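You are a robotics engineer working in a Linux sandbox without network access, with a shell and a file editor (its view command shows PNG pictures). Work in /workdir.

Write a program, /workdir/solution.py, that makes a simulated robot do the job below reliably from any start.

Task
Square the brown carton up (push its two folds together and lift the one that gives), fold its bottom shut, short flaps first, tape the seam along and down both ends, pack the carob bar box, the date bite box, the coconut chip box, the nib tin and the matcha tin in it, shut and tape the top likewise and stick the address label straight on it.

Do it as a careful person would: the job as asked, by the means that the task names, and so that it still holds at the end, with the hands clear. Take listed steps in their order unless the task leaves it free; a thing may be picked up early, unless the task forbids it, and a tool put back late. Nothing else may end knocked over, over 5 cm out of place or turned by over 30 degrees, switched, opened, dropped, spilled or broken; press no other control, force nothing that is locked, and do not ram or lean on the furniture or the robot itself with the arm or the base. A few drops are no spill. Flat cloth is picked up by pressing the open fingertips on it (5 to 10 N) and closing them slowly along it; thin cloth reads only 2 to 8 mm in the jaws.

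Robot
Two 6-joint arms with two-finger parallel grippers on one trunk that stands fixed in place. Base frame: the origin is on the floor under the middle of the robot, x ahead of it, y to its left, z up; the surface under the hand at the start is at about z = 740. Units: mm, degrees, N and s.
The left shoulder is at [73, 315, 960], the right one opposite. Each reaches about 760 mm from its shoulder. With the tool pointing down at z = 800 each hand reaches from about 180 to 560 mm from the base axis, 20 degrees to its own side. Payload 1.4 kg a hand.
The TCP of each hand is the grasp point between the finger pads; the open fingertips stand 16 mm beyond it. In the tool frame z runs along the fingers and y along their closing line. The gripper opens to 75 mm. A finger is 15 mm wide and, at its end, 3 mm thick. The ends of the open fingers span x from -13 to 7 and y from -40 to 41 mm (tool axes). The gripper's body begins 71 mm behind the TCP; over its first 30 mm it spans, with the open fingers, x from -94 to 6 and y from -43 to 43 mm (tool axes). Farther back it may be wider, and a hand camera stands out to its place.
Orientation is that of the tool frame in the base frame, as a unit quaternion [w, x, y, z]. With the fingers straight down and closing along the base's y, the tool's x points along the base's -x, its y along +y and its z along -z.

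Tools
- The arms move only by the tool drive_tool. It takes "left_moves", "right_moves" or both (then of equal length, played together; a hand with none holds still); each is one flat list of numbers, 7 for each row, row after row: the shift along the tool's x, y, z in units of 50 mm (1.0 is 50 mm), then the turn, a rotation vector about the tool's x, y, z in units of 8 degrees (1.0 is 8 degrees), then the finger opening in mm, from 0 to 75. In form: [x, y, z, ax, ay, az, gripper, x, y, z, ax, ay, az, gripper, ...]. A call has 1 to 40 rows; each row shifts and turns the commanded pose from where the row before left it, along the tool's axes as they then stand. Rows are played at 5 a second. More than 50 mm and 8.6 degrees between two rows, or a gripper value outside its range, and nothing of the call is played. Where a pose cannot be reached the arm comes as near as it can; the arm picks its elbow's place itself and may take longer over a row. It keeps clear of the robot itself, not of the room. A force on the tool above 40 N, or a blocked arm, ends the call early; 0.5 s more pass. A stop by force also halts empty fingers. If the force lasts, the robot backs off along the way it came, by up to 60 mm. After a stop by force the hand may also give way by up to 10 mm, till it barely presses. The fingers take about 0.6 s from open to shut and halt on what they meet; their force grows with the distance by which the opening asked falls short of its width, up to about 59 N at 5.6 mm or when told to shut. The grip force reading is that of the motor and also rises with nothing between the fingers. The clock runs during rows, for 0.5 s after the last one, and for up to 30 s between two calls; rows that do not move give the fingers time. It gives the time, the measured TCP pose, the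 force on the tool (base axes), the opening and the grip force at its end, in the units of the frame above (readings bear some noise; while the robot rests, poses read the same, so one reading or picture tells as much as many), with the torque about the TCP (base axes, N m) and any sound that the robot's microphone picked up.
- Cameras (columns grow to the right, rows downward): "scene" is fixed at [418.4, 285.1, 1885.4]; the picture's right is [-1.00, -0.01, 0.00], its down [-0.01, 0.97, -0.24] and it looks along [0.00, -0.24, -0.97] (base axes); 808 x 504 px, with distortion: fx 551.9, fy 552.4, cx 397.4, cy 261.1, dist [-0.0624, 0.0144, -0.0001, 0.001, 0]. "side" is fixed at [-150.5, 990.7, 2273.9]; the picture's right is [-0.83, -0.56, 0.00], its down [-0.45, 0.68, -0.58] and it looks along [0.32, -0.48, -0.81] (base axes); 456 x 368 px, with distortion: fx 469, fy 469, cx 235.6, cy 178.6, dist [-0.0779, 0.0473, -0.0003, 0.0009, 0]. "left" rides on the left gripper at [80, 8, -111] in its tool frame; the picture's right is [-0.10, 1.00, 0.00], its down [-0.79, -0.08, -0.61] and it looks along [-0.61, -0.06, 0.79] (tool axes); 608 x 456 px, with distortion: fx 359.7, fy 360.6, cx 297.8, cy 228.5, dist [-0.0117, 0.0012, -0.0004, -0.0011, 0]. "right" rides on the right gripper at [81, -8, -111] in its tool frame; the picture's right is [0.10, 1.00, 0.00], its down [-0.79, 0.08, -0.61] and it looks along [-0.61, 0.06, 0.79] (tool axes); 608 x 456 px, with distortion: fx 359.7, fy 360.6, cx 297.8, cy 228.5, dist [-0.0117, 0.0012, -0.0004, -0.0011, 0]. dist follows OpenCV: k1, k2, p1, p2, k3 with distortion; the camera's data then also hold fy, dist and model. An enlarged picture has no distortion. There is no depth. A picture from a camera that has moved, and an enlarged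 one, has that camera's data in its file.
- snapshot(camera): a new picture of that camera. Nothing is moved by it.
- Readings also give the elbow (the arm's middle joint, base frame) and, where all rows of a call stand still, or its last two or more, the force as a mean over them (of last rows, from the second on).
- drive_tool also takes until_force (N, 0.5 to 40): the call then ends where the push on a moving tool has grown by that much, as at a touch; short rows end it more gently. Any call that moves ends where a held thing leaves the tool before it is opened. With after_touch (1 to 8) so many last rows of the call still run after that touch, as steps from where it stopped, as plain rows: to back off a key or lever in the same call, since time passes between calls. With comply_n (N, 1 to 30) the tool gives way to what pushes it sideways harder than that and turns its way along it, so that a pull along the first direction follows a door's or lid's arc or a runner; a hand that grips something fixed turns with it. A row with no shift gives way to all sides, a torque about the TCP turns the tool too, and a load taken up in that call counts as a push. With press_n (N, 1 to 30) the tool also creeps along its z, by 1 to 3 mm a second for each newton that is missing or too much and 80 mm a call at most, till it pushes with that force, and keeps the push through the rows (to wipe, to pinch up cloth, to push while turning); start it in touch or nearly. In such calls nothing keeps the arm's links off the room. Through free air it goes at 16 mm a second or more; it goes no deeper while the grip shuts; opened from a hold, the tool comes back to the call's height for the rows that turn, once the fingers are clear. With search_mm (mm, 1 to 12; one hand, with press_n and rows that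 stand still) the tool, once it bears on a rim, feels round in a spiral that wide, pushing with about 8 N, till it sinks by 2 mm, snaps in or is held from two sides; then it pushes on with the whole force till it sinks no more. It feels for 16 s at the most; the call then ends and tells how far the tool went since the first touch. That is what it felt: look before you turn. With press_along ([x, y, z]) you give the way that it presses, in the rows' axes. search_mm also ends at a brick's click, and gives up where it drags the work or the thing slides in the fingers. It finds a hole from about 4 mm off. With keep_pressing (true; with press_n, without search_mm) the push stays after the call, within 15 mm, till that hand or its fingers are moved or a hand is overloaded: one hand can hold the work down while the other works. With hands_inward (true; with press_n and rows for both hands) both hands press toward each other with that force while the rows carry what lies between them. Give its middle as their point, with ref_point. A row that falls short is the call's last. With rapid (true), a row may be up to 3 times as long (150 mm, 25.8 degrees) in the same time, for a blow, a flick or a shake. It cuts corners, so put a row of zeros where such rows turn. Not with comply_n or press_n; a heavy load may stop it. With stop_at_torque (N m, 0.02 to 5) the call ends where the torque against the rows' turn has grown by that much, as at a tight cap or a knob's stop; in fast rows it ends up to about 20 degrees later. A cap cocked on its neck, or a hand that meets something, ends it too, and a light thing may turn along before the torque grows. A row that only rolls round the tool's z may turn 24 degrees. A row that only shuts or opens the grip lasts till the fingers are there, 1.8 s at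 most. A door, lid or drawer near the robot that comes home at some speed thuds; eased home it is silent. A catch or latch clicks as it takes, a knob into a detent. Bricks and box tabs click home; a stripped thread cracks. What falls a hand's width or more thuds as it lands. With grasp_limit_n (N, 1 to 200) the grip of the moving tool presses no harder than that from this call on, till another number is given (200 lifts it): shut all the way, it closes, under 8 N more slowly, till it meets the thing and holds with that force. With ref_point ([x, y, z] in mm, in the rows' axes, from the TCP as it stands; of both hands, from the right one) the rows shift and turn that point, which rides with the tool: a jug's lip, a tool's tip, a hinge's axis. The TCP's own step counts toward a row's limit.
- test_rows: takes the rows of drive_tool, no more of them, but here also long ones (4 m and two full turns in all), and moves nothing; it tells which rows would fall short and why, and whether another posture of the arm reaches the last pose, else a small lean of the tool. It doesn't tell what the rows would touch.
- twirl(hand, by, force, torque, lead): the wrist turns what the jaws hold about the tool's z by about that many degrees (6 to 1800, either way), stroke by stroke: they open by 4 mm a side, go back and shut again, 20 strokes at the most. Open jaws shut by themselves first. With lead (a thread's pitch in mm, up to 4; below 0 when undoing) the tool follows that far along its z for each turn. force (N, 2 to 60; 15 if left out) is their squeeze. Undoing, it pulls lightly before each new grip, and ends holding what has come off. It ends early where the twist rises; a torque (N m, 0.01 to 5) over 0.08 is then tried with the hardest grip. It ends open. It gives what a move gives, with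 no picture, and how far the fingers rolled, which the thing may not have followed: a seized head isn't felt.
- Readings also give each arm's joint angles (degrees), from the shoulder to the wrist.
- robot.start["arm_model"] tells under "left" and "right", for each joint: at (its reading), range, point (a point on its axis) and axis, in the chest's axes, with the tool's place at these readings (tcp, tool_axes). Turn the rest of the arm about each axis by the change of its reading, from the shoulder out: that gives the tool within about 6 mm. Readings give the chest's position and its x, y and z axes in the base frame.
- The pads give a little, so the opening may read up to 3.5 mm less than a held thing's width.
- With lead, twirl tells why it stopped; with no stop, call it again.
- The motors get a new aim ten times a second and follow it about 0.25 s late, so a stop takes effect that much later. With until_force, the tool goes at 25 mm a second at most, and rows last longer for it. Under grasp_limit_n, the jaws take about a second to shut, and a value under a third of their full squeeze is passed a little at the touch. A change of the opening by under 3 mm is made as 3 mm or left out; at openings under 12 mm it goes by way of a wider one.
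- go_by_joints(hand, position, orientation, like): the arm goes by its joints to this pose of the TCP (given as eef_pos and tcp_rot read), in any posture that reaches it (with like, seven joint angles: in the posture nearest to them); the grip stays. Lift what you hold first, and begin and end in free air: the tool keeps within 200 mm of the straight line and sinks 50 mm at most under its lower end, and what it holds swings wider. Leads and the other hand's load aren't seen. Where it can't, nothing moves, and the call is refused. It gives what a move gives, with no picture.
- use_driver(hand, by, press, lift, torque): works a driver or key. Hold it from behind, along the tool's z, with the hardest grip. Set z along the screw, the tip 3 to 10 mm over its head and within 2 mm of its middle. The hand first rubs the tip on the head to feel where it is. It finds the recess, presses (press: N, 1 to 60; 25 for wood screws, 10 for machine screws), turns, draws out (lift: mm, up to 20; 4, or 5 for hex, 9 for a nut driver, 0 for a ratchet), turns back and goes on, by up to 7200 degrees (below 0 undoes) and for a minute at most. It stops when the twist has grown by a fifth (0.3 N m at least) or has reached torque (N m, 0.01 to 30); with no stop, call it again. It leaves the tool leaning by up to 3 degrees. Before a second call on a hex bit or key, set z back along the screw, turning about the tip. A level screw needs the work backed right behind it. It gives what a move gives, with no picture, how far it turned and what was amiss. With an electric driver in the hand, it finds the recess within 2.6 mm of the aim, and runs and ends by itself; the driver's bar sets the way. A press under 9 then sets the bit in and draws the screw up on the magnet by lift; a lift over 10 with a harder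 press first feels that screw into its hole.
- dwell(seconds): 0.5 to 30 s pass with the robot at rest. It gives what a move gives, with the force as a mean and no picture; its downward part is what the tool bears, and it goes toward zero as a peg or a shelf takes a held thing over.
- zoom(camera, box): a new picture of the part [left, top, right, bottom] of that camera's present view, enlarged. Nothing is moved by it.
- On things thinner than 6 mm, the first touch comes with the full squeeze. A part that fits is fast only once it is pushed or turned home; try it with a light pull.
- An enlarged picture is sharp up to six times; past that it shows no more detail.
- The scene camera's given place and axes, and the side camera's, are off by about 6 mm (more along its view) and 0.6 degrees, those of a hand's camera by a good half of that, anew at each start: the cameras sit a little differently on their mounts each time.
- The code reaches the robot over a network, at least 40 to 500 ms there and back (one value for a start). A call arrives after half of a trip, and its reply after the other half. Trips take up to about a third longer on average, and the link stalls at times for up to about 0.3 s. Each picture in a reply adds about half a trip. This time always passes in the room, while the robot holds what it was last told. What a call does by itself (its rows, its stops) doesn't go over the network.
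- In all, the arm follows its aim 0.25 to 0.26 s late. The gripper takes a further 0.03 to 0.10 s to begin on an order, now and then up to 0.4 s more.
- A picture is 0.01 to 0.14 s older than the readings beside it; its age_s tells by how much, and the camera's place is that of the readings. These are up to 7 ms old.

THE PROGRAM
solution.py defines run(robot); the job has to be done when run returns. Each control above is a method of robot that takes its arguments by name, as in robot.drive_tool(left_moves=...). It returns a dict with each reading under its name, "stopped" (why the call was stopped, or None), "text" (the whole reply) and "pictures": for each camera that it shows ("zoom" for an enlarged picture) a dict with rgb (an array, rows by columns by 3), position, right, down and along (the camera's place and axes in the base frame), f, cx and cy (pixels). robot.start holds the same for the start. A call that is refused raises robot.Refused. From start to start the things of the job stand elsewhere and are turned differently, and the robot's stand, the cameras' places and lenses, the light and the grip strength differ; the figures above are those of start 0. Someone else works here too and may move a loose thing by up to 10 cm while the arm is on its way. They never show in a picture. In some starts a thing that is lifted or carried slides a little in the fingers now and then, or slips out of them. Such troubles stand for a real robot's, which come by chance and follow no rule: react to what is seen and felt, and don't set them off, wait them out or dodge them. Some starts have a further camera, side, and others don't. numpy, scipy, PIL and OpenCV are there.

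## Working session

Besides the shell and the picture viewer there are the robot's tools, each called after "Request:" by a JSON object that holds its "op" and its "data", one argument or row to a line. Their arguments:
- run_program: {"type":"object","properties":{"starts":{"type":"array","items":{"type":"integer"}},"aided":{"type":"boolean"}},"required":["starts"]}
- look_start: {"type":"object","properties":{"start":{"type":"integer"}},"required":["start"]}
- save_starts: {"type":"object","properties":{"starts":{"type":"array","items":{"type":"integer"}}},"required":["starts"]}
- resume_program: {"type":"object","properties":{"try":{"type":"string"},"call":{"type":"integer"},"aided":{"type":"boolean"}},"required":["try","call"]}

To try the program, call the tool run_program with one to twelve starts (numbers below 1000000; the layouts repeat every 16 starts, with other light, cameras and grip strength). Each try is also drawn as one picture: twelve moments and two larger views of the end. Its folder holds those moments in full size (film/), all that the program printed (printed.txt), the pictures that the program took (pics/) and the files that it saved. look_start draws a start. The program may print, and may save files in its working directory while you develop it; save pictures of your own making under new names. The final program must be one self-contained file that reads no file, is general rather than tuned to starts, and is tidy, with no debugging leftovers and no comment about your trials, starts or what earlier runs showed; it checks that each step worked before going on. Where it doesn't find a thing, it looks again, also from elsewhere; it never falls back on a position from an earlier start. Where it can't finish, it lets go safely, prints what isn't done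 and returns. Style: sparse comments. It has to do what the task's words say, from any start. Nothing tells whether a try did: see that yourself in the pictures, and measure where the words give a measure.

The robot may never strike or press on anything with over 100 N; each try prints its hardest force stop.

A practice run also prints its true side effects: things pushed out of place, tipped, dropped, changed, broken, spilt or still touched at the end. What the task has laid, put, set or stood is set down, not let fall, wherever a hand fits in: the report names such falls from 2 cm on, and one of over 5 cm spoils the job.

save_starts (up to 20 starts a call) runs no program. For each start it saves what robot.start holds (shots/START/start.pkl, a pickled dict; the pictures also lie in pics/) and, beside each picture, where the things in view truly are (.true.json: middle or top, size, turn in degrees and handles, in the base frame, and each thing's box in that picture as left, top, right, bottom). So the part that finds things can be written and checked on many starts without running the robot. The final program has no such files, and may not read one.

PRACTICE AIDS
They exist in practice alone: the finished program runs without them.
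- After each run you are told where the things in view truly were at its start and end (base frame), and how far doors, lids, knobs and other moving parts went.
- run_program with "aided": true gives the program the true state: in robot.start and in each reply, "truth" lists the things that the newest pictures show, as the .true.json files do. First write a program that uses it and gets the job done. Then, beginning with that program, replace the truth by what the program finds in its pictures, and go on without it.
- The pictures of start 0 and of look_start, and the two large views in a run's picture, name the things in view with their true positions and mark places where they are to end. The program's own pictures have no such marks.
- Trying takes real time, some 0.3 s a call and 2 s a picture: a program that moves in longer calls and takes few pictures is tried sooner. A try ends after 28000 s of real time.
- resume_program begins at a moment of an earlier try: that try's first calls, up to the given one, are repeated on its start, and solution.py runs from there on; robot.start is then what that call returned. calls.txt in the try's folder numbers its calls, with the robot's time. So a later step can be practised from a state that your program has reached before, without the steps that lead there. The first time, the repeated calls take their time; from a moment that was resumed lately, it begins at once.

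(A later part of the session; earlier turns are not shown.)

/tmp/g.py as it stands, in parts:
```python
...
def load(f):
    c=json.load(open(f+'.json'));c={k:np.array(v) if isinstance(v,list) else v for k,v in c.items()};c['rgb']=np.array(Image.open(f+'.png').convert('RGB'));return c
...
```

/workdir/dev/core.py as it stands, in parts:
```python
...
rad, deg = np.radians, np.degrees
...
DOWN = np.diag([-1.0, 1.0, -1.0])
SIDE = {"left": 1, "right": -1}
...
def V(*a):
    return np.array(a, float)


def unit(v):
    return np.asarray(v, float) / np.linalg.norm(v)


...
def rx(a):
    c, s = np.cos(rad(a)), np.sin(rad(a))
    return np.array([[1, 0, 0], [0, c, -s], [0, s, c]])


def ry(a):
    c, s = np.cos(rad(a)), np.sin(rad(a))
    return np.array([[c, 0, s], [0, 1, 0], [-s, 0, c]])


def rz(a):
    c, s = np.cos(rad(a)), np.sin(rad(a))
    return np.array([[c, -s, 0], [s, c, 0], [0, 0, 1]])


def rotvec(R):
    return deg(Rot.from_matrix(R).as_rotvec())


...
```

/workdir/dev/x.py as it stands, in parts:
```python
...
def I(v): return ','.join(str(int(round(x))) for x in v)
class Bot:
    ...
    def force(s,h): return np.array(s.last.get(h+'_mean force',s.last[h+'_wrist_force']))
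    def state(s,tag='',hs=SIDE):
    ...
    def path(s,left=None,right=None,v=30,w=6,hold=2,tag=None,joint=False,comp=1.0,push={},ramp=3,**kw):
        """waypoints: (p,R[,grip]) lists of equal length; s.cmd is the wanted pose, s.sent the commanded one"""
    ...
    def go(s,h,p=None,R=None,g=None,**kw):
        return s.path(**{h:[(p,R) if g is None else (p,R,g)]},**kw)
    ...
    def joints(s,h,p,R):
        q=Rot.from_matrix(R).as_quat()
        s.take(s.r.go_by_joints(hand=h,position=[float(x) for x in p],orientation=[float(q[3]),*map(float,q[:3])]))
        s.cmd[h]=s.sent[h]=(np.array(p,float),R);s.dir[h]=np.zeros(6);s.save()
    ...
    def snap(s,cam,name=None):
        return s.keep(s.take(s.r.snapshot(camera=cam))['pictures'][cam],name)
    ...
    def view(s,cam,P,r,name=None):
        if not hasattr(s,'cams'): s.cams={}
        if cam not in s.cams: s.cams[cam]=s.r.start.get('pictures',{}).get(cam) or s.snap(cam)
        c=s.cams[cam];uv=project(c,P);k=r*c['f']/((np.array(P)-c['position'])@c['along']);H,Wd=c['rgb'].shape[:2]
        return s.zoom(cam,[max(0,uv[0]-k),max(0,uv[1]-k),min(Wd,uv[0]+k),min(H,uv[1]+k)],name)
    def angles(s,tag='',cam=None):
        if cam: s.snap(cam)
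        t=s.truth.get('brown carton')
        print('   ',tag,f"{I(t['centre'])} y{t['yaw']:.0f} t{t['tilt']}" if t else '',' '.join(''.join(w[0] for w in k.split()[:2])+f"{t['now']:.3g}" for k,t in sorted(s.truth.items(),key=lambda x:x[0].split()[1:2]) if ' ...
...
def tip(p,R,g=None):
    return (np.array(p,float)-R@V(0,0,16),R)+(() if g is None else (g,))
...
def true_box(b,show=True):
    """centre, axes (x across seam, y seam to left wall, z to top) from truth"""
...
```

View /workdir/pics/m.png

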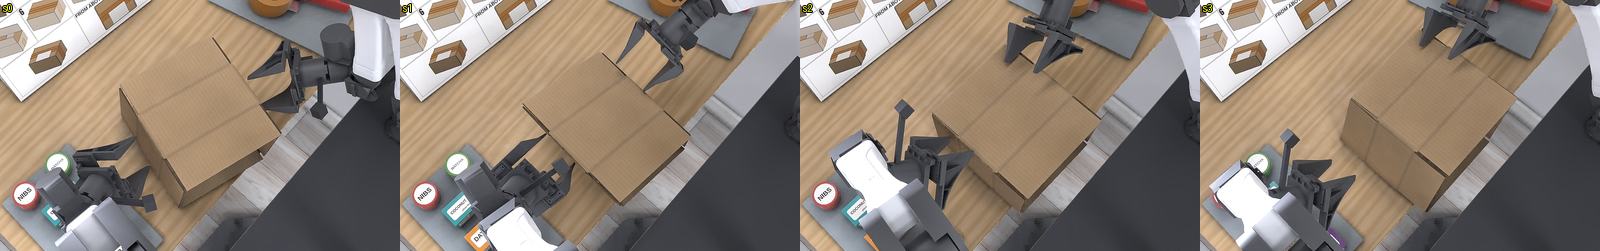

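```bash
cd /workdir; cat top.py; cat > /tmp/a.py <<'E'
import sys;sys.path.insert(0,'/workdir/dev')
from x import *
import json,glob
for s in range(16):
    T={}
    for f in glob.glob(f'shots/{s}/pics/*.true.json'):
        for t in json.load(open(f))['things']: T[t['name']]=t
    g=lambda n:(I(T[n]['centre'][:2])+f"/{T[n]['yaw']:.0f}") if n in T else '-'
    print(s,'carton',g('brown carton'),'board',g('snack board'),'carob',g('carob bar box'),'nib',g('nib tin'),'matcha',g('matcha tin'),'gun',g('tape gun'),'label',g('address label'))
print(list(T))
E
python3 /tmp/a.py
```

```text
import pickle,numpy as np,cv2,sys
def proj(c,P):
    d=P-np.array(c['position']);z=d@np.array(c['along']);x=d@np.array(c['right'])/z;y=d@np.array(c['down'])/z
    if 'dist' in c:
        k1,k2,p1,p2,k3=c['dist'];r=x*x+y*y;g=1+k1*r+k2*r*r+k3*r**3
        x,y=x*g+2*p1*x*y+p2*(r+2*x*x),y*g+p1*(r+2*y*y)+2*p2*x*y
    return np.stack([c['cx']+c['f']*x,c['cy']+c.get('fy',c['f'])*y],-1)
def top(c,z,x0,x1,y0,y1,s):
    X,Y=np.meshgrid(np.arange(x1,x0,-s),np.arange(y1,y0,-s),indexing='ij')
    uv=proj(c,np.stack([X,Y,X*0+z],-1)).astype(np.float32)
    return cv2.remap(c['rgb'],uv[...,0],uv[...,1],cv2.INTER_LINEAR)
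if __name__=='__main__':
    ims=[]
    for i in range(16):
        s=pickle.load(open(f'shots/{i}/start.pkl','rb'))
        im=top(s['pictures']['scene'],745,-100,950,-850,600,3.3)
        for x in range(0,900,200): cv2.line(im,(0,int((950-x)/3.3)),(im.shape[1],int((950-x)/3.3)),(0,255,255),1) if x in(0,400,800) else 0
        for y in (-600,-300,0,300): cv2.line(im,(int((600-y)/3.3),0),(int((600-y)/3.3),1000),(0,255,255),1)
        cv2.putText(im,str(i),(5,25),0,0.9,(255,0,0),2)
        ims.append(im)
    W=np.vstack([np.hstack(ims[k*4:k*4+4]) for k in range(4)])
    cv2.imwrite('pics/top.png',W[...,::-1])
0 carton - board 440,314/-88 carob 330,310/-88 nib 555,363/-88 matcha 558,273/-88 gun - label 726,-340/-100
1 carton 408,44/-111 board - carob 272,303/-91 nib 499,344/-91 matcha 498,254/-91 gun - label 671,-341/-76
2 carton 495,58/-95 board - carob 374,361/-92 nib 602,400/-92 matcha 600,310/-92 gun - label 763,-272/-81
3 carton 519,74/-88 board - carob 370,363/-97 nib 601,379/-97 matcha 589,290/-97 gun - label 762,-243/-104
4 carton 421,-58/-78 board - carob 328,232/-95 nib 558,256/-95 matcha 550,167/-95 gun - label 706,-408/-86
5 carton 338,24/-76 board 328,293/-87 carob 219,287/-87 nib 443,345/-87 matcha 448,255/-87 gun - label 627,-322/-104
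6 carton 360,95/-108 board 389,343/-89 carob 279,341/-89 nib 505,389/-89 matcha 506,299/-89 gun - label 659,-270/-70
7 carton 467,-21/-70 board 429,253/-83 carob 320,240/-83 nib 540,312/-83 matcha 550,222/-83 gun - label 753,-364/-94
8 carton 444,-37/-101 board 437,263/-85 carob 327,254/-85 nib 549,318/-85 matcha 557,229/-85 gun - label 740,-357/-85
9 carton 396,-24/-99 board - carob 319,270/-92 nib 547,308/-92 matcha 544,218/-92 gun - label 749,-386/-64
10 carton 339,-28/-88 board 342,262/-86 carob 232,255/-86 nib 456,314/-86 matcha 462,224/-86 gun - label 610,-352/-108
11 carton 265,-236/-156 board - carob 357,47/-134 nib 551,-80/-134 matcha 488,-145/-134 gun - label 206,-633/-133
12 carton 361,-111/-66 board - carob 236,232/-89 nib 461,283/-89 matcha 463,193/-89 gun - label 657,-430/-75
13 carton 457,-45/-111 board - carob 330,222/-87 nib 554,280/-87 matcha 559,190/-87 gun - label 721,-392/-62
14 carton 274,-226/-114 board - carob 350,38/-134 nib 544,-88/-134 matcha 482,-153/-134 gun - label 230,-723/-146
15 carton 383,9/7 board 435,262/-94 carob 325,270/-94 nib 555,298/-94 matcha 548,208/-94 gun - label 726,-378/-107
['brown carton', 'carob bar box', 'brown carton inside', 'date bite box', 'coconut chip box', 'nib tin', 'matcha tin', 'address label', 'brown carton left bottom flap', 'brown carton left wall', 'snack board', 'brown carton front bottom flap', 'brown carton left top flap', 'brown carton front top flap', 'brown carton back top flap', 'brown carton right top flap']
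```

View /workdir/pics/top.png

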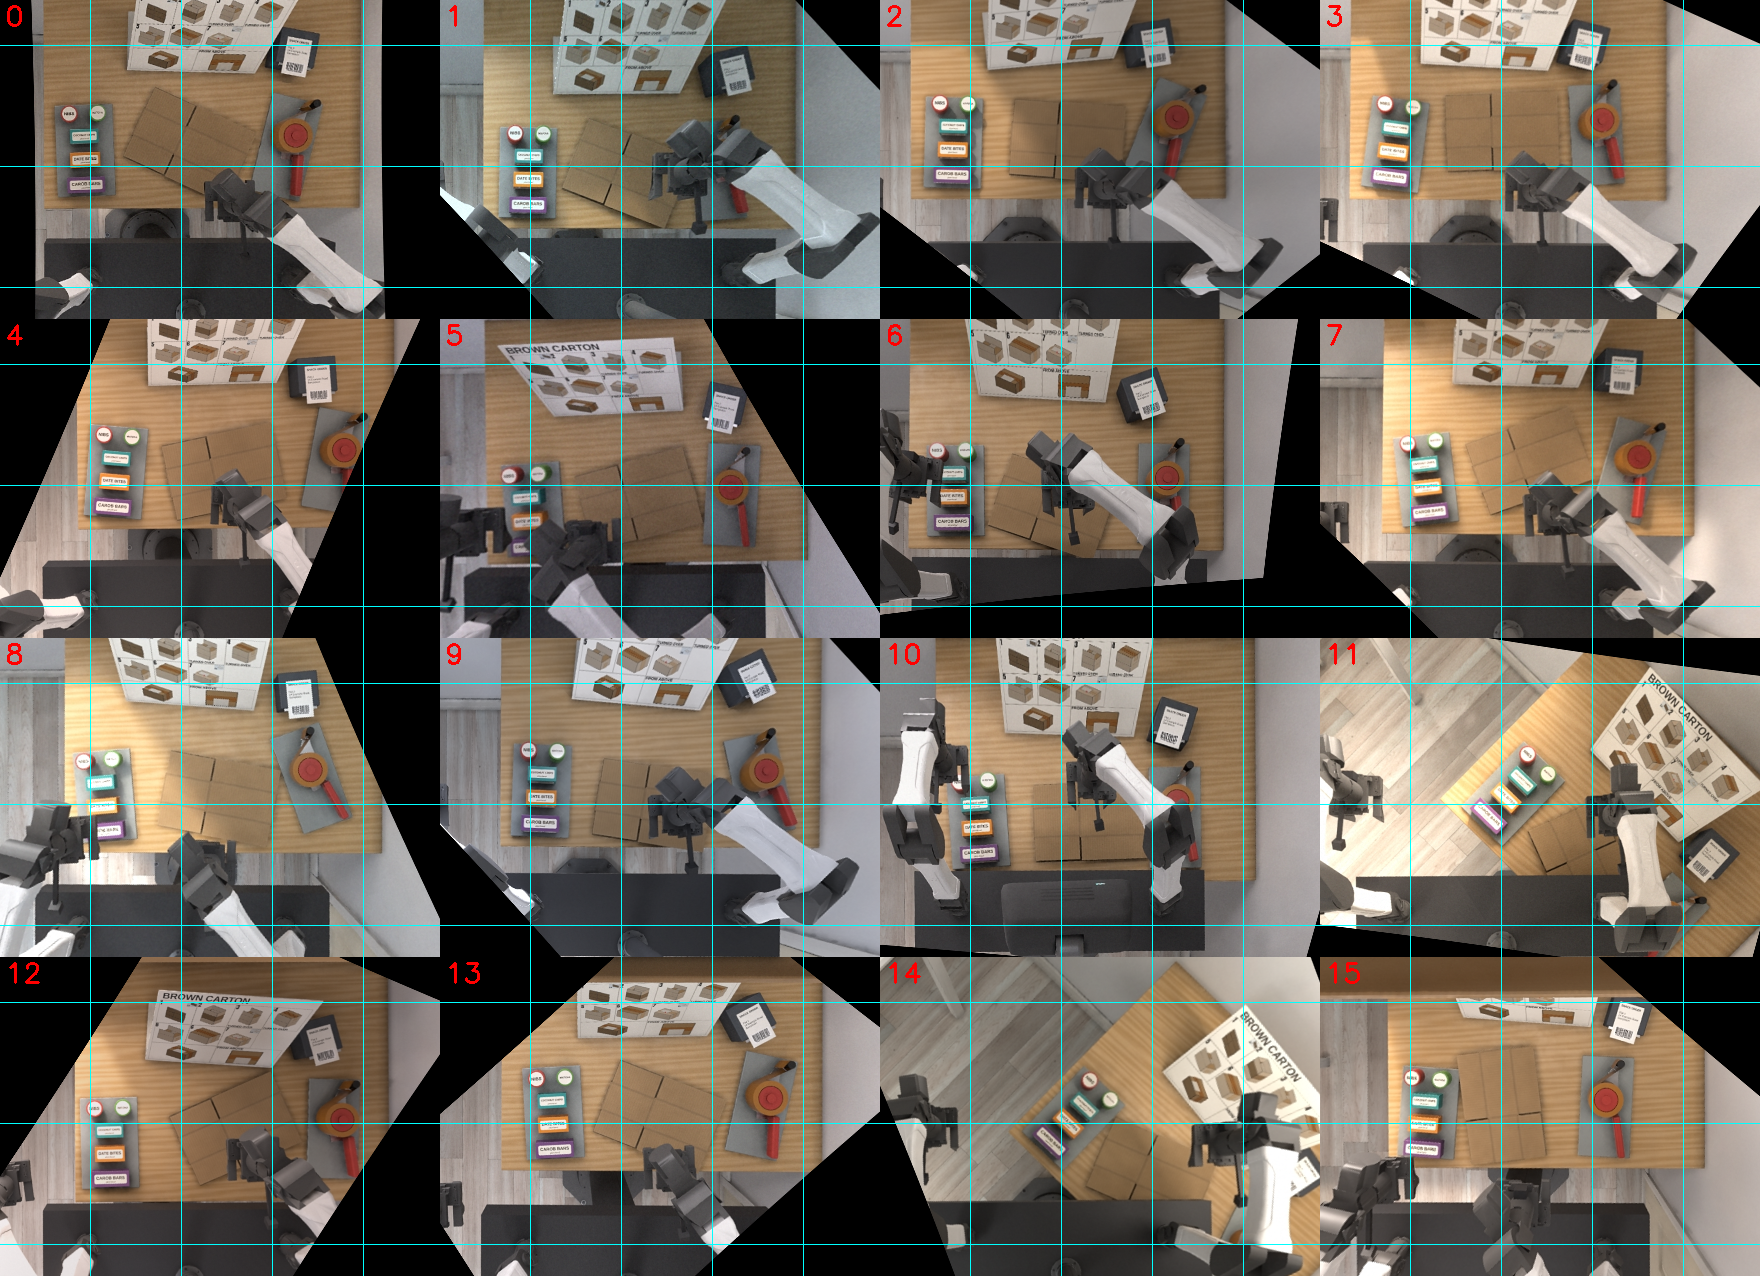

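```bash
cd /workdir; cat > dev/st.py <<'E'
from x import *
def seq(*L): return {h:[x[h] for x in L] for h in L[0]}
def inward(C,F,down=0): return {h:C@V(0,-s*F,-down) for h,s in SIDE.items()}
FREE={h:V(0,0,0) for h in SIDE}
def ready(b):
    for h,s in SIDE.items(): b.joints(h,V(300,s*330,960),ry(-10)@DOWN)
def square(b,o,yaw,o2):
    C=rz(yaw)
    def fingers(o,C,gap,z):
        return {'left':tip(o+C@V(0,110+gap,z[0]),C@rx(-30)@ry(-10)@DOWN,0),'right':tip(o+C@V(0,-260-gap,z[1]),C@rx(-5)@ry(-10)@DOWN,0)}
    b.path(**seq(fingers(o,C,15,(150,150))),joint=True,hold=0)
    b.path(**seq(fingers(o,C,12,(30,30))),hold=0)
    b.path(**seq(fingers(o,C,12,(-4,-4))),v=12)
    z=[(b.pose(h)[0]+b.pose(h)[1]@V(0,0,16))[2]-740 for h in SIDE]
    b.path(**seq(fingers(o,C,0,z)),v=4,push={'left':C@V(0,-5,-3),'right':C@V(0,5,-1)})
    C=rz(0)
    b.path(**seq(fingers(o2,C,0,z)),v=12,w=3,push={'left':C@V(0,-5,-3),'right':C@V(0,5,-1)},tag='slid');b.angles(cam='scene')
    W=fingers(o2,C,0,z);H=33
    b.path(**seq(W),hold=11,ramp=10,push={'left':C@V(0,-H,-8),'right':C@V(0,H,0)},tag='push')
    p,R=W['right'][:2]
    b.go('right',p+C@V(0,4,32),v=2,tag='lift');b.angles(cam='scene')
    arc=lambda t:C@V(0,-150*np.cos(rad(t)),150*np.sin(rad(t)))
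    c=o2+C@V(0,-110,z[1])
    def pose(t):
        d=deg(np.arctan2(150*np.sin(rad(t)),220+150*np.cos(rad(t))))
        R=C@rx(-max(5,d-8))@ry(-10-t/9)@DOWN
        return (c+arc(t)+R@V(0,0,np.clip((t-15)*.7,0,20)-16),R)
    F=lambda t,H:H*C@unit(V(0,220+150*np.cos(rad(t)),-150*np.sin(rad(t))))
    t0=15
    for t1,H in [(24,10),(42,4),(84,3),(105,3)]:
        b.path(left=[W['left']],right=[pose(t) for t in np.arange(t0+3,t1+1,3)],push={'left':C@V(0,-H*.7,-5),'right':F(t1,H)},hold=2*(t1==105));t0=t1
    b.state('over');b.angles(cam='scene')
    p,R=b.cmd['right']
    b.path(left=[W['left']],right=[(p+C@V(0,-60,25),R),(p+C@V(0,-150,45),R)],v=12,push=FREE,hold=0)
    b.path(left=[(W['left'][0]+C@V(0,30,20),None),(W['left'][0]+C@V(0,80,150),None)],right=[(p+C@V(0,-180,80),R)])
def clamp(c,C,p,gap,lam=50):
    return {h:tip(c+C@V(0,s*(114+gap),0),C@ry(p)@rx(-s*lam)@DOWN@rz(-90*s),75) for h,s in SIDE.items()}
def carry(b,c,C,p0,c2,C2,p1,clear,F=10):
    b.path(**seq(clamp(c+V(0,0,110),C,p0*.6,35)),joint=True,hold=0)
    b.path(**seq(clamp(c,C,p0,22)),tag='pre')
    b.path(**seq(clamp(c,C,p0,-2)),v=5,hold=5,push=inward(C,F),ramp=9,tag='pinch');true_box(b)
    m=(c+c2)/2;m[2]=clear
    b.path(**seq(clamp(c+V(0,0,25),C,p0,-2),clamp(m,C2,(p0+p1)/2,-2)),v=12,w=4,push=inward(C2,F),tag='up');true_box(b);b.view('scene',c,260,f's{b.calls}')
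    b.path(**seq(clamp(c2+V(0,0,20),C2,p1,-2)),v=12,w=4,tag='rot');true_box(b);b.view('scene',c,260,f's{b.calls}')
    b.path(**seq(clamp(c2+V(0,0,-5),C2,p1,-2)),v=6,tag='down');true_box(b)
    b.path(**seq(clamp(c2+V(0,0,-5),C2,p1,5)),v=3,hold=3,ramp=5,push=FREE)
    b.path(**seq(clamp(c2,C2,p1*.8,35)),v=10,tag='off');true_box(b)
def seam_yaw(K): return deg(np.arctan2(-K[0,1],K[1,1]))
E
cat > solution.py <<'E'
import sys;sys.path.insert(0,'/workdir/dev')
from st import *
def run(robot):
    b=Bot(robot);ready(b);b.snap('scene');t=b.truth['brown carton']
    square(b,V(*t['centre'][:2],740),t['yaw']+90,V(410,-10,740))
    c,K=true_box(b)
    carry(b,c+V(0,0,10),rz(seam_yaw(K)),-52,V(380,-40,866),rz(0),34,905)
E
```

```text
(no output)
```

Request:
{"op": "run_program", "data": {
  "starts": [9],
  "aided": true
}}

```text
start 9: the program ran to its end; ended at 56 s after 41 calls; force stops 3, the hardest at 69 N; side effects: none; picture: runs/019_start9/film.png
truly, at the start (base frame, mm): brown carton middle [396.0, -24.0, 742.0], turned -99.0 degrees; carob bar box middle [319.0, 270.0, 764.0], turned -92.0 degrees; brown carton inside top [352.0, -18.0, 818.0], turned -99.0 degrees; date bite box middle [399.0, 267.0, 766.0], turned -92.0 degrees; coconut chip box middle [474.0, 265.0, 766.0], turned -92.0 degrees; nib tin middle [547.0, 308.0, 767.0], turned -92.0 degrees; matcha tin middle [544.0, 218.0, 767.0], turned -92.0 degrees; address label middle [749.0, -386.0, 815.0], turned -64.0 degrees; brown carton front bottom flap middle [308.0, -11.0, 742.0], turned to 0.0 degrees (shut 90.0, open 0.0); brown carton left bottom flap middle [317.0, 23.0, 748.0], turned to 0.0 degrees (shut 90.0, open 0.0); brown carton back bottom flap middle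 [285.0, -159.0, 751.0], turned to 0.0 degrees (shut 90.0, open 0.0); brown carton left wall middle [401.0, 10.0, 748.0], turned to 2.0 degrees (shut 90.0, open 0.0); brown carton back wall middle [373.0, -172.0, 751.0], turned to 178.0 degrees (shut 90.0, open 0.0); brown carton front top flap middle [484.0, -38.0, 742.0], turned to 0.0 degrees (shut 90.0, open 0.0); brown carton left top flap middle [485.0, -3.0, 748.0], turned to 0.0 degrees (shut 90.0, open 0.0); brown carton back top flap middle [461.0, -186.0, 751.0], turned to 0.0 degrees (shut 90.0, open 0.0)
truly, at the end (base frame, mm): brown carton middle [413.0, -13.0, 742.0], turned -88.0 degrees; carob bar box middle [346.0, 228.0, 764.0], turned -87.0 degrees; brown carton inside top [368.0, -14.0, 818.0], turned -88.0 degrees; date bite box middle [426.0, 232.0, 766.0], turned -87.0 degrees; coconut chip box middle [500.0, 235.0, 766.0], turned -87.0 degrees; nib tin middle [570.0, 284.0, 767.0], turned -87.0 degrees; matcha tin middle [574.0, 194.0, 767.0], turned -87.0 degrees; address label middle [749.0, -386.0, 815.0], turned -64.0 degrees; brown carton back wall middle [417.0, -163.0, 751.0], turned to 178.0 degrees (shut 90.0, open 0.0); brown carton back bottom flap middle [328.0, -166.0, 751.0], turned to -0.8 degrees (shut 90.0, open 0.0); brown carton left wall middle [412.0, 22.0, 748.0], turned to 2.0 degrees (shut 90.0, open 0.0); brown carton left bottom flap middle [327.0, 19.0, 748.0], turned to 0.1 degrees (shut 90.0, open 0.0); brown carton back top flap middle [506.0, -160.0, 751.0], turned to 0.5 degrees (shut 90.0, open 0.0); snack board middle [456.0, 233.0, 744.0], turned -87.0 degrees; brown carton left top flap middle [496.0, 25.0, 748.0], turned to 0.2 degrees (shut 90.0,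 open 0.0); brown carton front bottom flap middle [324.0, -16.0, 742.0], turned to 0.3 degrees (shut 90.0, open 0.0)
truly, parts that move: brown carton front bottom flap turns from 90 (shut) to 0 (open) degrees: 0 at the start, 0 to 0.4 on the way, 0.3 at the end; brown carton left bottom flap turns from 90 (shut) to 0 (open) degrees: 0 at the start, 0 to 0.1 on the way, 0.1 at the end; brown carton back bottom flap turns from 90 (shut) to 0 (open) degrees: 0 at the start, -0.8 to 0 on the way, -0.8 at the end; brown carton left wall turns from 90 (shut) to 0 (open) degrees: 2 at the start, 2 to 2 on the way, 2 at the end; brown carton back wall turns from 90 (shut) to 0 (open) degrees: 178 at the start, 178 to 178 on the way, 178 at the end; brown carton front top flap turns from 90 (shut) to 0 (open) degrees: 0 at the start, 0 to 0.1 on the way, 0.1 at the end; brown carton left top flap turns from 90 (shut) to 0 (open) degrees: 0 at the start, 0 to 0.2 on the way, 0.2 at the end; brown carton back top flap turns from 90 (shut) to 0 (open) degrees: 0 at the start, 0 to 0.5 on the way, 0.5 at the end
[slid] #8 | l 405,101,759 e-2,-7,2 r2 F5,1,1 w0 | r 368,-272,755 e-39,-4,-1 r8 F-10,-6,5 w0
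     399,-14,744 y-96 t1 fb0 lb0 bb0 ft0 lt0 bt0 lw2 bw178
[push] #10 | l 403,94,761 e-4,-13,4 r2 F3,26,3 w0 | r 371,-264,755 e-36,4,0 r8 F-8,-34,3 w0
[lift] #11 | r 384,-262,786 e-23,2,-1 r5 F-1,-33,-1 w0
     404,-13,754 y-93 t3 fb0 lb0 bb0 ft0 lt0 bt0 lw2 bw178
[over] #16 | l 405,106,758 e-2,-2,1 r1 F3,1,3 w0 | r 417,-193,956 e6,-110,75 r26 F-1,-30,14 w0
     416,7,807 y-87 t33 fb0.4 lb0 bb0 ft0 lt0 bt0 lw2 bw178
    box 415,-83,700 seam 2 roll 42 top [100   3   0] n 7 bb-1 lb0 bt0 lt0 lw2
[pre] #23 | l 402,81,817 e0,0,0 r14 F-3,2,3 w74 | r 411,-241,808 e0,0,0 r15 F0,0,-4 w75 STOP stopped in row 3 (left hand): the force on the tool passed its limit at 69 N (the readings are from after the stop); the commanded pose is now the mea
[pinch] #24 | l 393,82,823 e0,0,0 r9 F-3,2,4 w74 | r 404,-238,808 e0,0,0 r5 F1,1,0 w75 STOP stopped in row 5 (left hand): the force on the tool passed its limit at 54 N (the readings are from after the stop); the commanded pose is now the mea
    box 415,-74,717 seam 2 roll 53 top [100   3   0] n 9 bb-1 fb0 lb0 bt0 ft0 lt0 lw2
[up] #27 | l 396,48,834 e0,0,0 r9 F1,-2,-4 w74 | r 403,-227,816 e0,0,0 r5 F-1,0,2 w75 STOP stopped in row 7 (right hand): the force on the tool passed its limit at 40 N (the readings are from after the stop); the commanded pose is now the me
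    box 415,-74,717 seam 2 roll 53 top [100   3   0] n 9 bb-1 fb0 lb0 bt0 ft0 lt0 lw2
[rot] #31 | l 382,68,900 e-4,-16,6 r3 F-6,-1,1 w75 | r 386,-144,896 e0,20,1 r2 F-5,0,1 w75
    box 415,-74,717 seam 2 roll 53 top [100   3   0] n 9 bb-1 fb0 lb0 bt0 ft0 lt0 lw2
[down] #35 | l 378,69,874 e-8,-15,4 r3 F0,-1,3 w75 | r 384,-144,872 e-2,20,2 r2 F0,0,2 w75
    box 415,-74,717 seam 2 roll 53 top [100   3   0] n 9 bb-1 fb0 lb0 bt0 ft0 lt0 lw2
[off] #39 | l 381,123,870 e-4,2,-6 r4 F5,0,-2 w75 | r 382,-198,867 e-2,3,-8 r2 F6,-1,-2 w75
    box 407,-78,709 seam -11 roll 46 top [ 98   2 -19] n 8 bb-1 fb0 lb0 bt0 lt0 lw2
```

```bash
cd /workdir; cat > solution.py <<'E'
import sys;sys.path.insert(0,'/workdir/dev')
from st import *
def run(robot):
    b=Bot(robot);ready(b)
    def where():
        b.snap('scene');b.snap('side');t=b.truth['brown carton'];return V(*t['centre'][:2],740),rz(t['yaw']+90)
    for lean,twist,rl,rt in [(20,12,5,0),(15,12,0,12),(20,0,10,0)]:
        o,C=where()
        def fingers(gap,z):
            return {'left':tip(o+C@V(0,113+gap,z[0]),C@rx(-lean)@rz(twist)@ry(-10)@DOWN,0),'right':tip(o+C@V(0,-263-gap,z[1]),C@rx(-rl)@rz(-rt)@ry(-10)@DOWN,0)}
        b.path(**seq(fingers(15,(100,100))),joint=True,hold=0)
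        b.path(**seq(fingers(12,(30,30))),hold=0)
        b.path(**seq(fingers(12,(-4,-4))),v=12)
        z=[(b.pose(h)[0]+b.pose(h)[1]@V(0,0,16))[2]-740 for h in SIDE]
        b.path(**seq(fingers(0,z)),v=4,push={'left':C@V(0,-6,-4),'right':C@V(0,5,0)})
        res=[]
        for H in (16,22,28,34):
            b.path(**seq(fingers(0,(z[0],z[1]+2))),hold=4,ramp=4,push={'left':C@V(0,-H*.7,-H*.5),'right':C@V(0,H,0)})
            b.path(**seq(fingers(0,(z[0],z[1]+10))),v=2)
            b.snap('right');t=b.truth;a=[t[k]['now'] for k in('left wall','right wall') if k in t and t[k]['seen']==b.calls]+[180-t['back wall']['now']]
            res.append(f"{H}:F{b.force('right')[1]:.0f},{a[0]:.1f}deg,zl{b.pose('left')[0][2]-b.cmd['left'][0][2]:.1f},zr{b.pose('right')[0][2]-b.cmd['right'][0][2]:.0f}")
            if a[0]>3.5:break
        print(lean,twist,rl,rt,' '.join(res))
        b.path(**seq(fingers(0,(z[0],z[1]+1))),v=3)
        b.path(**seq(fingers(8,(z[0]+2,z[1]+2))),hold=6,ramp=6,push=FREE)
        b.path(**seq(fingers(20,(120,120))))
E
```

```text
(no output)
```

Request:
{"op": "run_program", "data": {
  "starts": [9,8],
  "aided": true
}}

```text
start 9: the program ran to its end; ended at 76 s after 62 calls; force stops 0; side effects: none; picture: runs/020_start9/film.png
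truly, at the start (base frame, mm): brown carton middle [396.0, -24.0, 742.0], turned -99.0 degrees; carob bar box middle [319.0, 270.0, 764.0], turned -92.0 degrees; brown carton inside top [352.0, -18.0, 818.0], turned -99.0 degrees; date bite box middle [399.0, 267.0, 766.0], turned -92.0 degrees; coconut chip box middle [474.0, 265.0, 766.0], turned -92.0 degrees; nib tin middle [547.0, 308.0, 767.0], turned -92.0 degrees; matcha tin middle [544.0, 218.0, 767.0], turned -92.0 degrees; address label middle [749.0, -386.0, 815.0], turned -64.0 degrees; brown carton front bottom flap middle [308.0, -11.0, 742.0], turned to 0.0 degrees (shut 90.0, open 0.0); brown carton left bottom flap middle [317.0, 23.0, 748.0], turned to 0.0 degrees (shut 90.0, open 0.0); brown carton back bottom flap middle [285.0, -159.0, 751.0], turned to 0.0 degrees (shut 90.0, open 0.0); brown carton left wall middle [401.0, 10.0, 748.0], turned to 2.0 degrees (shut 90.0, open 0.0); brown carton back wall middle [373.0, -172.0, 751.0], turned to 178.0 degrees (shut 90.0, open 0.0); brown carton front top flap middle [484.0, -38.0, 742.0], turned to 0.0 degrees (shut 90.0, open 0.0); brown carton left top flap middle [485.0, -3.0, 748.0], turned to 0.0 degrees (shut 90.0, open 0.0); brown carton back top flap middle [461.0, -186.0, 751.0], turned to 0.0 degrees (shut 90.0, open 0.0)
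truly, at the end (base frame, mm): brown carton middle [393.0, 3.0, 742.0], turned -98.0 degrees; carob bar box middle [319.0, 270.0, 764.0], turned -92.0 degrees; brown carton inside top [348.0, 9.0, 818.0], turned -98.0 degrees; date bite box middle [399.0, 267.0, 766.0], turned -92.0 degrees; coconut chip box middle [474.0, 265.0, 766.0], turned -92.0 degrees; nib tin middle [547.0, 308.0, 767.0], turned -92.0 degrees; matcha tin middle [544.0, 218.0, 767.0], turned -92.0 degrees; address label middle [749.0, -386.0, 815.0], turned -64.0 degrees; brown carton left wall middle [397.0, 38.0, 748.0], turned to 2.0 degrees (shut 90.0, open 0.0); brown carton right wall middle [368.0, -181.0, 744.0], turned to 2.0 degrees (shut 90.0, open 0.0); brown carton left top flap middle [481.0, 26.0, 748.0], turned to 0.0 degrees (shut 90.0, open 0.0); brown carton left bottom flap middle [313.0, 49.0, 748.0], turned to 0.0 degrees (shut 90.0, open 0.0); brown carton back wall middle [373.0, -146.0, 751.0], turned to 178.0 degrees (shut 90.0, open 0.0); snack board middle [429.0, 266.0, 744.0], turned -92.0 degrees; brown carton right top flap middle [452.0, -192.0, 744.0], turned to -0.0 degrees (shut 90.0, open 0.0); brown carton front top flap middle [481.0, -9.0, 742.0], turned to 0.0 degrees (shut 90.0, open 0.0)
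truly, parts that move: brown carton front bottom flap turns from 90 (shut) to 0 (open) degrees: 0 at the start, 0 to 0.1 on the way, 0.1 at the end; brown carton left bottom flap turns from 90 (shut) to 0 (open) degrees: 0 at the start, 0 to 0 on the way, 0 at the end; brown carton back bottom flap turns from 90 (shut) to 0 (open) degrees: 0 at the start, 0 to 0 on the way, 0 at the end; brown carton left wall turns from 90 (shut) to 0 (open) degrees: 2 at the start, 2 to 6.5 on the way, 2 at the end; brown carton back wall turns from 90 (shut) to 0 (open) degrees: 178 at the start, 173.6 to 178 on the way, 178 at the end; brown carton front top flap turns from 90 (shut) to 0 (open) degrees: 0 at the start, 0 to 0 on the way, 0 at the end; brown carton left top flap turns from 90 (shut) to 0 (open) degrees: 0 at the start, 0 to 0 on the way, 0 at the end; brown carton back top flap turns from 90 (shut) to 0 (open) degrees: 0 at the start, 0 to 0 on the way, 0 at the end
20 12 5 0 16:F-11,2.0deg,zl2.2,zr0 22:F-16,2.0deg,zl1.5,zr1 28:F-20,2.0deg,zl1.3,zr2 34:F-25,5.6deg,zl1.2,zr3
15 12 0 12 16:F-12,2.0deg,zl2.3,zr-0 22:F-15,2.0deg,zl1.8,zr1 28:F-20,2.0deg,zl1.6,zr2 34:F-24,2.1deg,zl1.4,zr2
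20 0 10 0 16:F-11,2.0deg,zl2.1,zr1 22:F-16,2.0deg,zl1.8,zr3 28:F-20,6.5deg,zl1.6,zr4

start 8: the program ran to its end; ended at 82 s after 65 calls; force stops 0; side effects: none; picture: runs/020_start8/film.png
truly, at the start (base frame, mm): brown carton middle [444.0, -37.0, 742.0], turned -101.0 degrees; carob bar box middle [327.0, 254.0, 764.0], turned -85.0 degrees; brown carton inside top [400.0, -28.0, 818.0], turned -101.0 degrees; date bite box middle [407.0, 261.0, 766.0], turned -85.0 degrees; coconut chip box middle [482.0, 267.0, 766.0], turned -85.0 degrees; nib tin middle [549.0, 318.0, 767.0], turned -85.0 degrees; matcha tin middle [557.0, 229.0, 767.0], turned -85.0 degrees; address label middle [740.0, -357.0, 815.0], turned -85.0 degrees; brown carton back bottom flap middle [329.0, -168.0, 751.0], turned to 0.0 degrees (shut 90.0, open 0.0); brown carton front bottom flap middle [356.0, -20.0, 742.0], turned to 0.0 degrees (shut 90.0, open 0.0); brown carton left bottom flap middle [366.0, 14.0, 748.0], turned to 0.0 degrees (shut 90.0, open 0.0); brown carton back wall middle [416.0, -184.0, 751.0], turned to 178.0 degrees (shut 90.0, open 0.0); snack board middle [437.0, 263.0, 744.0], turned -85.0 degrees; brown carton left wall middle [450.0, -2.0, 748.0], turned to 2.0 degrees (shut 90.0, open 0.0); brown carton back top flap middle [503.0, -200.0, 751.0], turned to 0.0 degrees (shut 90.0, open 0.0); brown carton front top flap middle [531.0, -53.0, 742.0], turned to 0.0 degrees (shut 90.0, open 0.0)
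truly, at the end (base frame, mm): brown carton middle [436.0, 5.0, 742.0], turned -114.0 degrees; carob bar box middle [327.0, 254.0, 764.0], turned -85.0 degrees; brown carton inside top [395.0, 23.0, 818.0], turned -114.0 degrees; date bite box middle [407.0, 261.0, 766.0], turned -85.0 degrees; coconut chip box middle [482.0, 267.0, 766.0], turned -85.0 degrees; nib tin middle [549.0, 318.0, 767.0], turned -85.0 degrees; matcha tin middle [557.0, 229.0, 767.0], turned -85.0 degrees; address label middle [740.0, -357.0, 815.0], turned -85.0 degrees; brown carton left wall middle [450.0, 38.0, 748.0], turned to 2.0 degrees (shut 90.0, open 0.0); brown carton right wall middle [361.0, -164.0, 744.0], turned to 2.0 degrees (shut 90.0, open 0.0); brown carton left bottom flap middle [373.0, 72.0, 749.0], turned to -0.8 degrees (shut 90.0, open 0.0); brown carton left top flap middle [528.0, 3.0, 748.0], turned to -0.2 degrees (shut 90.0, open 0.0); brown carton back wall middle [376.0, -132.0, 751.0], turned to 178.0 degrees (shut 90.0, open 0.0); brown carton right top flap middle [439.0, -198.0, 744.0], turned to 0.2 degrees (shut 90.0, open 0.0); snack board middle [437.0, 263.0, 744.0], turned -85.0 degrees; brown carton front bottom flap middle [355.0, 41.0, 742.0], turned to 0.3 degrees (shut 90.0, open 0.0)
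truly, parts that move: brown carton back bottom flap turns from 90 (shut) to 0 (open) degrees: 0 at the start, 0 to 0.3 on the way, 0.3 at the end; brown carton front bottom flap turns from 90 (shut) to 0 (open) degrees: 0 at the start, 0 to 0.4 on the way, 0.3 at the end; brown carton left bottom flap turns from 90 (shut) to 0 (open) degrees: 0 at the start, -0.9 to 0 on the way, -0.8 at the end; brown carton back wall turns from 90 (shut) to 0 (open) degrees: 178 at the start, 175 to 178 on the way, 178 at the end; brown carton left wall turns from 90 (shut) to 0 (open) degrees: 2 at the start, 2 to 5 on the way, 2 at the end; brown carton back top flap turns from 90 (shut) to 0 (open) degrees: 0 at the start, 0 to 0.2 on the way, 0.2 at the end; brown carton front top flap turns from 90 (shut) to 0 (open) degrees: 0 at the start, 0 to 0.3 on the way, 0.3 at the end; brown carton left top flap turns from 90 (shut) to 0 (open) degrees: 0 at the start, -0.2 to 0 on the way, -0.2 at the end
20 12 5 0 16:F-12,2.0deg,zl1.5,zr-1 22:F-16,2.0deg,zl1.3,zr-0 28:F-20,2.0deg,zl1.2,zr-0 34:F-25,5.0deg,zl1.0,zr2
15 12 0 12 16:F-9,2.0deg,zl1.4,zr3 22:F-13,2.0deg,zl0.8,zr6 28:F-17,2.0deg,zl0.5,zr7 34:F-20,2.0deg,zl0.3,zr9
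20 0 10 0 16:F-9,2.0deg,zl1.2,zr5 22:F-13,2.0deg,zl0.8,zr7 28:F-16,2.0deg,zl0.6,zr9 34:F-20,2.0deg,zl0.4,zr13
```

```bash
cd /workdir; python3 - <<'E'
s=open('dev/st.py').read()
a=s.index("def square");b=s.index("def clamp")
s=s[:a]+'''def tip_of(b,h): p,R=b.pose(h);return p+R@V(0,0,16)
def fold_tips(o,C,gap,z):
    return {'left':tip(o+C@V(0,113+gap,z[0]),C@rx(-22)@ry(-10)@DOWN,0),'right':tip(o+C@V(0,-263-gap,z[1]),C@rx(-8)@ry(-10)@DOWN,0)}
def seat(b,o,C):
    b.path(**seq(fold_tips(o,C,12,(25,25))),hold=0)
    b.path(**seq(fold_tips(o,C,12,(-4,-4))),v=12)
    return V(*[tip_of(b,h)[2]-740 for h in SIDE])
def square(b,o,yaw,o2):
    C=rz(yaw)
    b.path(**seq(fold_tips(o,C,15,(150,150))),joint=True,hold=0)
    z=seat(b,o,C)
    b.path(**seq(fold_tips(o,C,0,z+1)),v=4,hold=3,ramp=6,push=inward(C,7))
    b.path(**seq(fold_tips(o,C,0,z+14)),v=7,hold=0)
    o,C=o2,rz(0)
    b.path(**seq(fold_tips(o,C,0,z+14),fold_tips(o,C,0,z+3)),v=12,w=3,push=inward(C,7))
    b.path(**seq(fold_tips(o,C,12,z+3)),v=4,push=FREE,ramp=4,tag='slid');b.angles(cam='scene')
    z=seat(b,o,C)
    b.path(**seq(fold_tips(o,C,0,z)),v=4,push={'left':C@V(0,-6,-4),'right':C@V(0,5,0)})
    W=fold_tips(o,C,0,z+V(0,2));H=30
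    for k in range(3):
        assert b.path(**seq(W),hold=7 if k==0 else 3,ramp=6 if k==0 else 2,push={'left':C@V(0,-28,-14),'right':C@V(0,H,0)})
        F=np.linalg.norm(b.force('right'))
        if F>31: break
        H+=min(8,(33-F)*1.1)
    b.state(f'push {H:.0f}')
    p,R=W['right'][:2]
    b.go('right',p+C@V(0,3,30),v=2,tag='lift');b.angles(cam='scene')
    arc=lambda t:C@V(0,-150*np.cos(rad(t)),150*np.sin(rad(t)))
    c=o+C@V(0,-113,z[1])
    def pose(t):
        d=deg(np.arctan2(150*np.sin(rad(t)),220+150*np.cos(rad(t))))
        R=C@rx(-max(8,d-8))@ry(-10-t/9)@DOWN
        return (c+arc(t)+R@V(0,0,np.clip((t-15)*.7,0,20)-16),R)
    F=lambda t,H:H*C@unit(V(0,220+150*np.cos(rad(t)),-150*np.sin(rad(t))))
    t0=15
    for t1,H in [(24,10),(51,4),(84,3),(105,3)]:
        b.path(left=[W['left']],right=[pose(t) for t in np.arange(t0+3,t1+1,3)],push={'left':C@V(0,-H*.7,-5),'right':F(t1,H)},hold=2*(t1 in(51,105)));t0=t1
        if t1==51: b.state('51');assert (b.pose('right')[0]-b.cmd['right'][0])[1]>-30
    b.state('over');b.angles(cam='scene')
    p,R=b.cmd['right']
    b.path(left=[W['left']],right=[(p+C@V(0,-60,25),R),(p+C@V(0,-150,45),R)],v=12,push=FREE,hold=0)
    b.path(left=[(W['left'][0]+C@V(0,30,20),None),(W['left'][0]+C@V(0,80,150),None)],right=[(p+C@V(0,-180,80),R)])
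'''+s[b:]
s=s.replace("""    b.path(**seq(clamp(c,C,p0,22)),tag='pre')""","""    assert b.path(**seq(clamp(c,C,p0,22)),tag='pre')""")
open('dev/st.py','w').write(s)
E
cat > solution.py <<'E'
import sys;sys.path.insert(0,'/workdir/dev')
from st import *
def run(robot):
    b=Bot(robot);ready(b);b.snap('scene');t=b.truth['brown carton']
    square(b,V(*t['centre'][:2],740),t['yaw']+90,V(410,-10,740))
    c,K=true_box(b);assert b.truth['left wall']['now']>75
    carry(b,c+V(0,0,10),rz(seam_yaw(K)),-50,V(380,-40,866),rz(0),34,905)
E
```

```text
(no output)
```

Request:
{"op": "run_program", "data": {
  "starts": [9],
  "aided": true
}}

```text
start 9: the program crashed; ended at 23 s after 16 calls; force stops 0; side effects: parcel is still touched; parcel back is still touched; parcel left is still touched; picture: runs/021_start9/film.png
truly, at the start (base frame, mm): brown carton middle [396.0, -24.0, 742.0], turned -99.0 degrees; carob bar box middle [319.0, 270.0, 764.0], turned -92.0 degrees; brown carton inside top [352.0, -18.0, 818.0], turned -99.0 degrees; date bite box middle [399.0, 267.0, 766.0], turned -92.0 degrees; coconut chip box middle [474.0, 265.0, 766.0], turned -92.0 degrees; nib tin middle [547.0, 308.0, 767.0], turned -92.0 degrees; matcha tin middle [544.0, 218.0, 767.0], turned -92.0 degrees; address label middle [749.0, -386.0, 815.0], turned -64.0 degrees; brown carton front bottom flap middle [308.0, -11.0, 742.0], turned to 0.0 degrees (shut 90.0, open 0.0); brown carton left bottom flap middle [317.0, 23.0, 748.0], turned to 0.0 degrees (shut 90.0, open 0.0); brown carton back bottom flap middle [285.0, -159.0, 751.0], turned to 0.0 degrees (shut 90.0, open 0.0); brown carton left wall middle [401.0, 10.0, 748.0], turned to 2.0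 degrees (shut 90.0, open 0.0); brown carton back wall middle [373.0, -172.0, 751.0], turned to 178.0 degrees (shut 90.0, open 0.0); brown carton front top flap middle [484.0, -38.0, 742.0], turned to 0.0 degrees (shut 90.0, open 0.0); brown carton left top flap middle [485.0, -3.0, 748.0], turned to 0.0 degrees (shut 90.0, open 0.0); brown carton back top flap middle [461.0, -186.0, 751.0], turned to 0.0 degrees (shut 90.0, open 0.0)
truly, at the end (base frame, mm): brown carton middle [399.0, 0.0, 743.0], turned -90.0 degrees; carob bar box middle [319.0, 270.0, 764.0], turned -92.0 degrees; brown carton inside top [354.0, 1.0, 819.0], turned -90.0 degrees; date bite box middle [399.0, 267.0, 766.0], turned -92.0 degrees; coconut chip box middle [474.0, 265.0, 766.0], turned -92.0 degrees; nib tin middle [547.0, 308.0, 767.0], turned -92.0 degrees; matcha tin middle [544.0, 218.0, 767.0], turned -92.0 degrees; address label middle [749.0, -386.0, 815.0], turned -64.0 degrees; brown carton left wall middle [399.0, 35.0, 749.0], turned to 2.1 degrees (shut 90.0, open 0.0); brown carton back wall middle [398.0, -150.0, 753.0], turned to 177.9 degrees (shut 90.0, open 0.0); brown carton right bottom flap middle [313.0, -185.0, 747.0], turned to -0.0 degrees (shut 90.0, open 0.0); brown carton left bottom flap middle [314.0, 35.0, 749.0], turned to 0.0 degrees (shut 90.0, open 0.0); brown carton left top flap middle [483.0, 35.0, 749.0], turned to 0.0 degrees (shut 90.0, open 0.0); brown carton back bottom flap middle [310.0, -150.0, 753.0], turned to 0.0 degrees (shut 90.0, open 0.0); brown carton back top flap middle [487.0, -150.0, 753.0], turned to 0.0 degrees (shut 90.0, open 0.0); brown carton front bottom flap middle [310.0, 0.0, 743.0], turned to 0.0 degrees (shut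 90.0, open 0.0)
truly, parts that move: brown carton front bottom flap turns from 90 (shut) to 0 (open) degrees: 0 at the start, 0 to 0 on the way, 0 at the end; brown carton left bottom flap turns from 90 (shut) to 0 (open) degrees: 0 at the start, 0 to 0 on the way, 0 at the end; brown carton back bottom flap turns from 90 (shut) to 0 (open) degrees: 0 at the start, 0 to 0 on the way, 0 at the end; brown carton left wall turns from 90 (shut) to 0 (open) degrees: 2 at the start, 2 to 2.1 on the way, 2.1 at the end; brown carton back wall turns from 90 (shut) to 0 (open) degrees: 178 at the start, 177.9 to 178 on the way, 177.9 at the end; brown carton front top flap turns from 90 (shut) to 0 (open) degrees: 0 at the start, 0 to 0 on the way, 0 at the end; brown carton left top flap turns from 90 (shut) to 0 (open) degrees: 0 at the start, 0 to 0 on the way, 0 at the end; brown carton back top flap turns from 90 (shut) to 0 (open) degrees: 0 at the start, 0 to 0 on the way, 0 at the end
[slid] #10 | l 402,118,761 e-5,-3,1 r1 F3,-2,-2 w0 | r 404,-277,757 e-3,6,-1 r2 F5,2,-3 w0
     403,-8,742 y-90 t0 fb0 lb0 bb0 ft0 lt0 bt0 lw2 bw178
[stopped] #16 | l 395,111,761 e0,0,0 r3 F-1,25,11 w0 | r 397,-258,761 e0,0,0 r3 F0,-31,-2 w0 STOP stopped in row 4 (right hand): the arm was blocked (hand on something outside); the commanded pose is now the measured one
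Traceback (most recent call last):
  File "solution.py", line 5, in run
    square(b,V(*t['centre'][:2],740),t['yaw']+90,V(410,-10,740))
    ~~~~~~^^^^^^^^^^^^^^^^^^^^^^^^^^^^^^^^^^^^^^^^^^^^^^^^^^^^^^
  File "/workdir/dev/st.py", line 27, in square
    assert b.path(**seq(W),hold=7 if k==0 else 3,ramp=6 if k==0 else 2,push={'left':C@V(0,-28,-14),'right':C@V(0,H,0)})
           ~~~~~~^^^^^^^^^^^^^^^^^^^^^^^^^^^^^^^^^^^^^^^^^^^^^^^^^^^^^^^^^^^^^^^^^^^^^^^^^^^^^^^^^^^^^^^^^^^^^^^^^^^^^^
AssertionError
```

```bash
cd /workdir; python3 - <<'E'
s=open('dev/st.py').read()
a=s.index("    W=fold_tips(o,C,0,z+V(0,2));H=30");b=s.index("    p,R=W['right'][:2]")
s=s[:a]+'''    W=fold_tips(o,C,0,z+V(0,2))
    assert b.path(**seq(W),hold=9,ramp=8,push={'left':C@V(0,-30,-13),'right':C@V(0,35,0)},tag='push')
    print('lag',np.linalg.norm(b.sent['right'][0]-b.pose('right')[0]),np.linalg.norm(rotvec(b.sent['right'][1].T@b.pose('right')[1])))
'''+s[b:]
open('dev/st.py','w').write(s)
E
```

```text
(no output)
```

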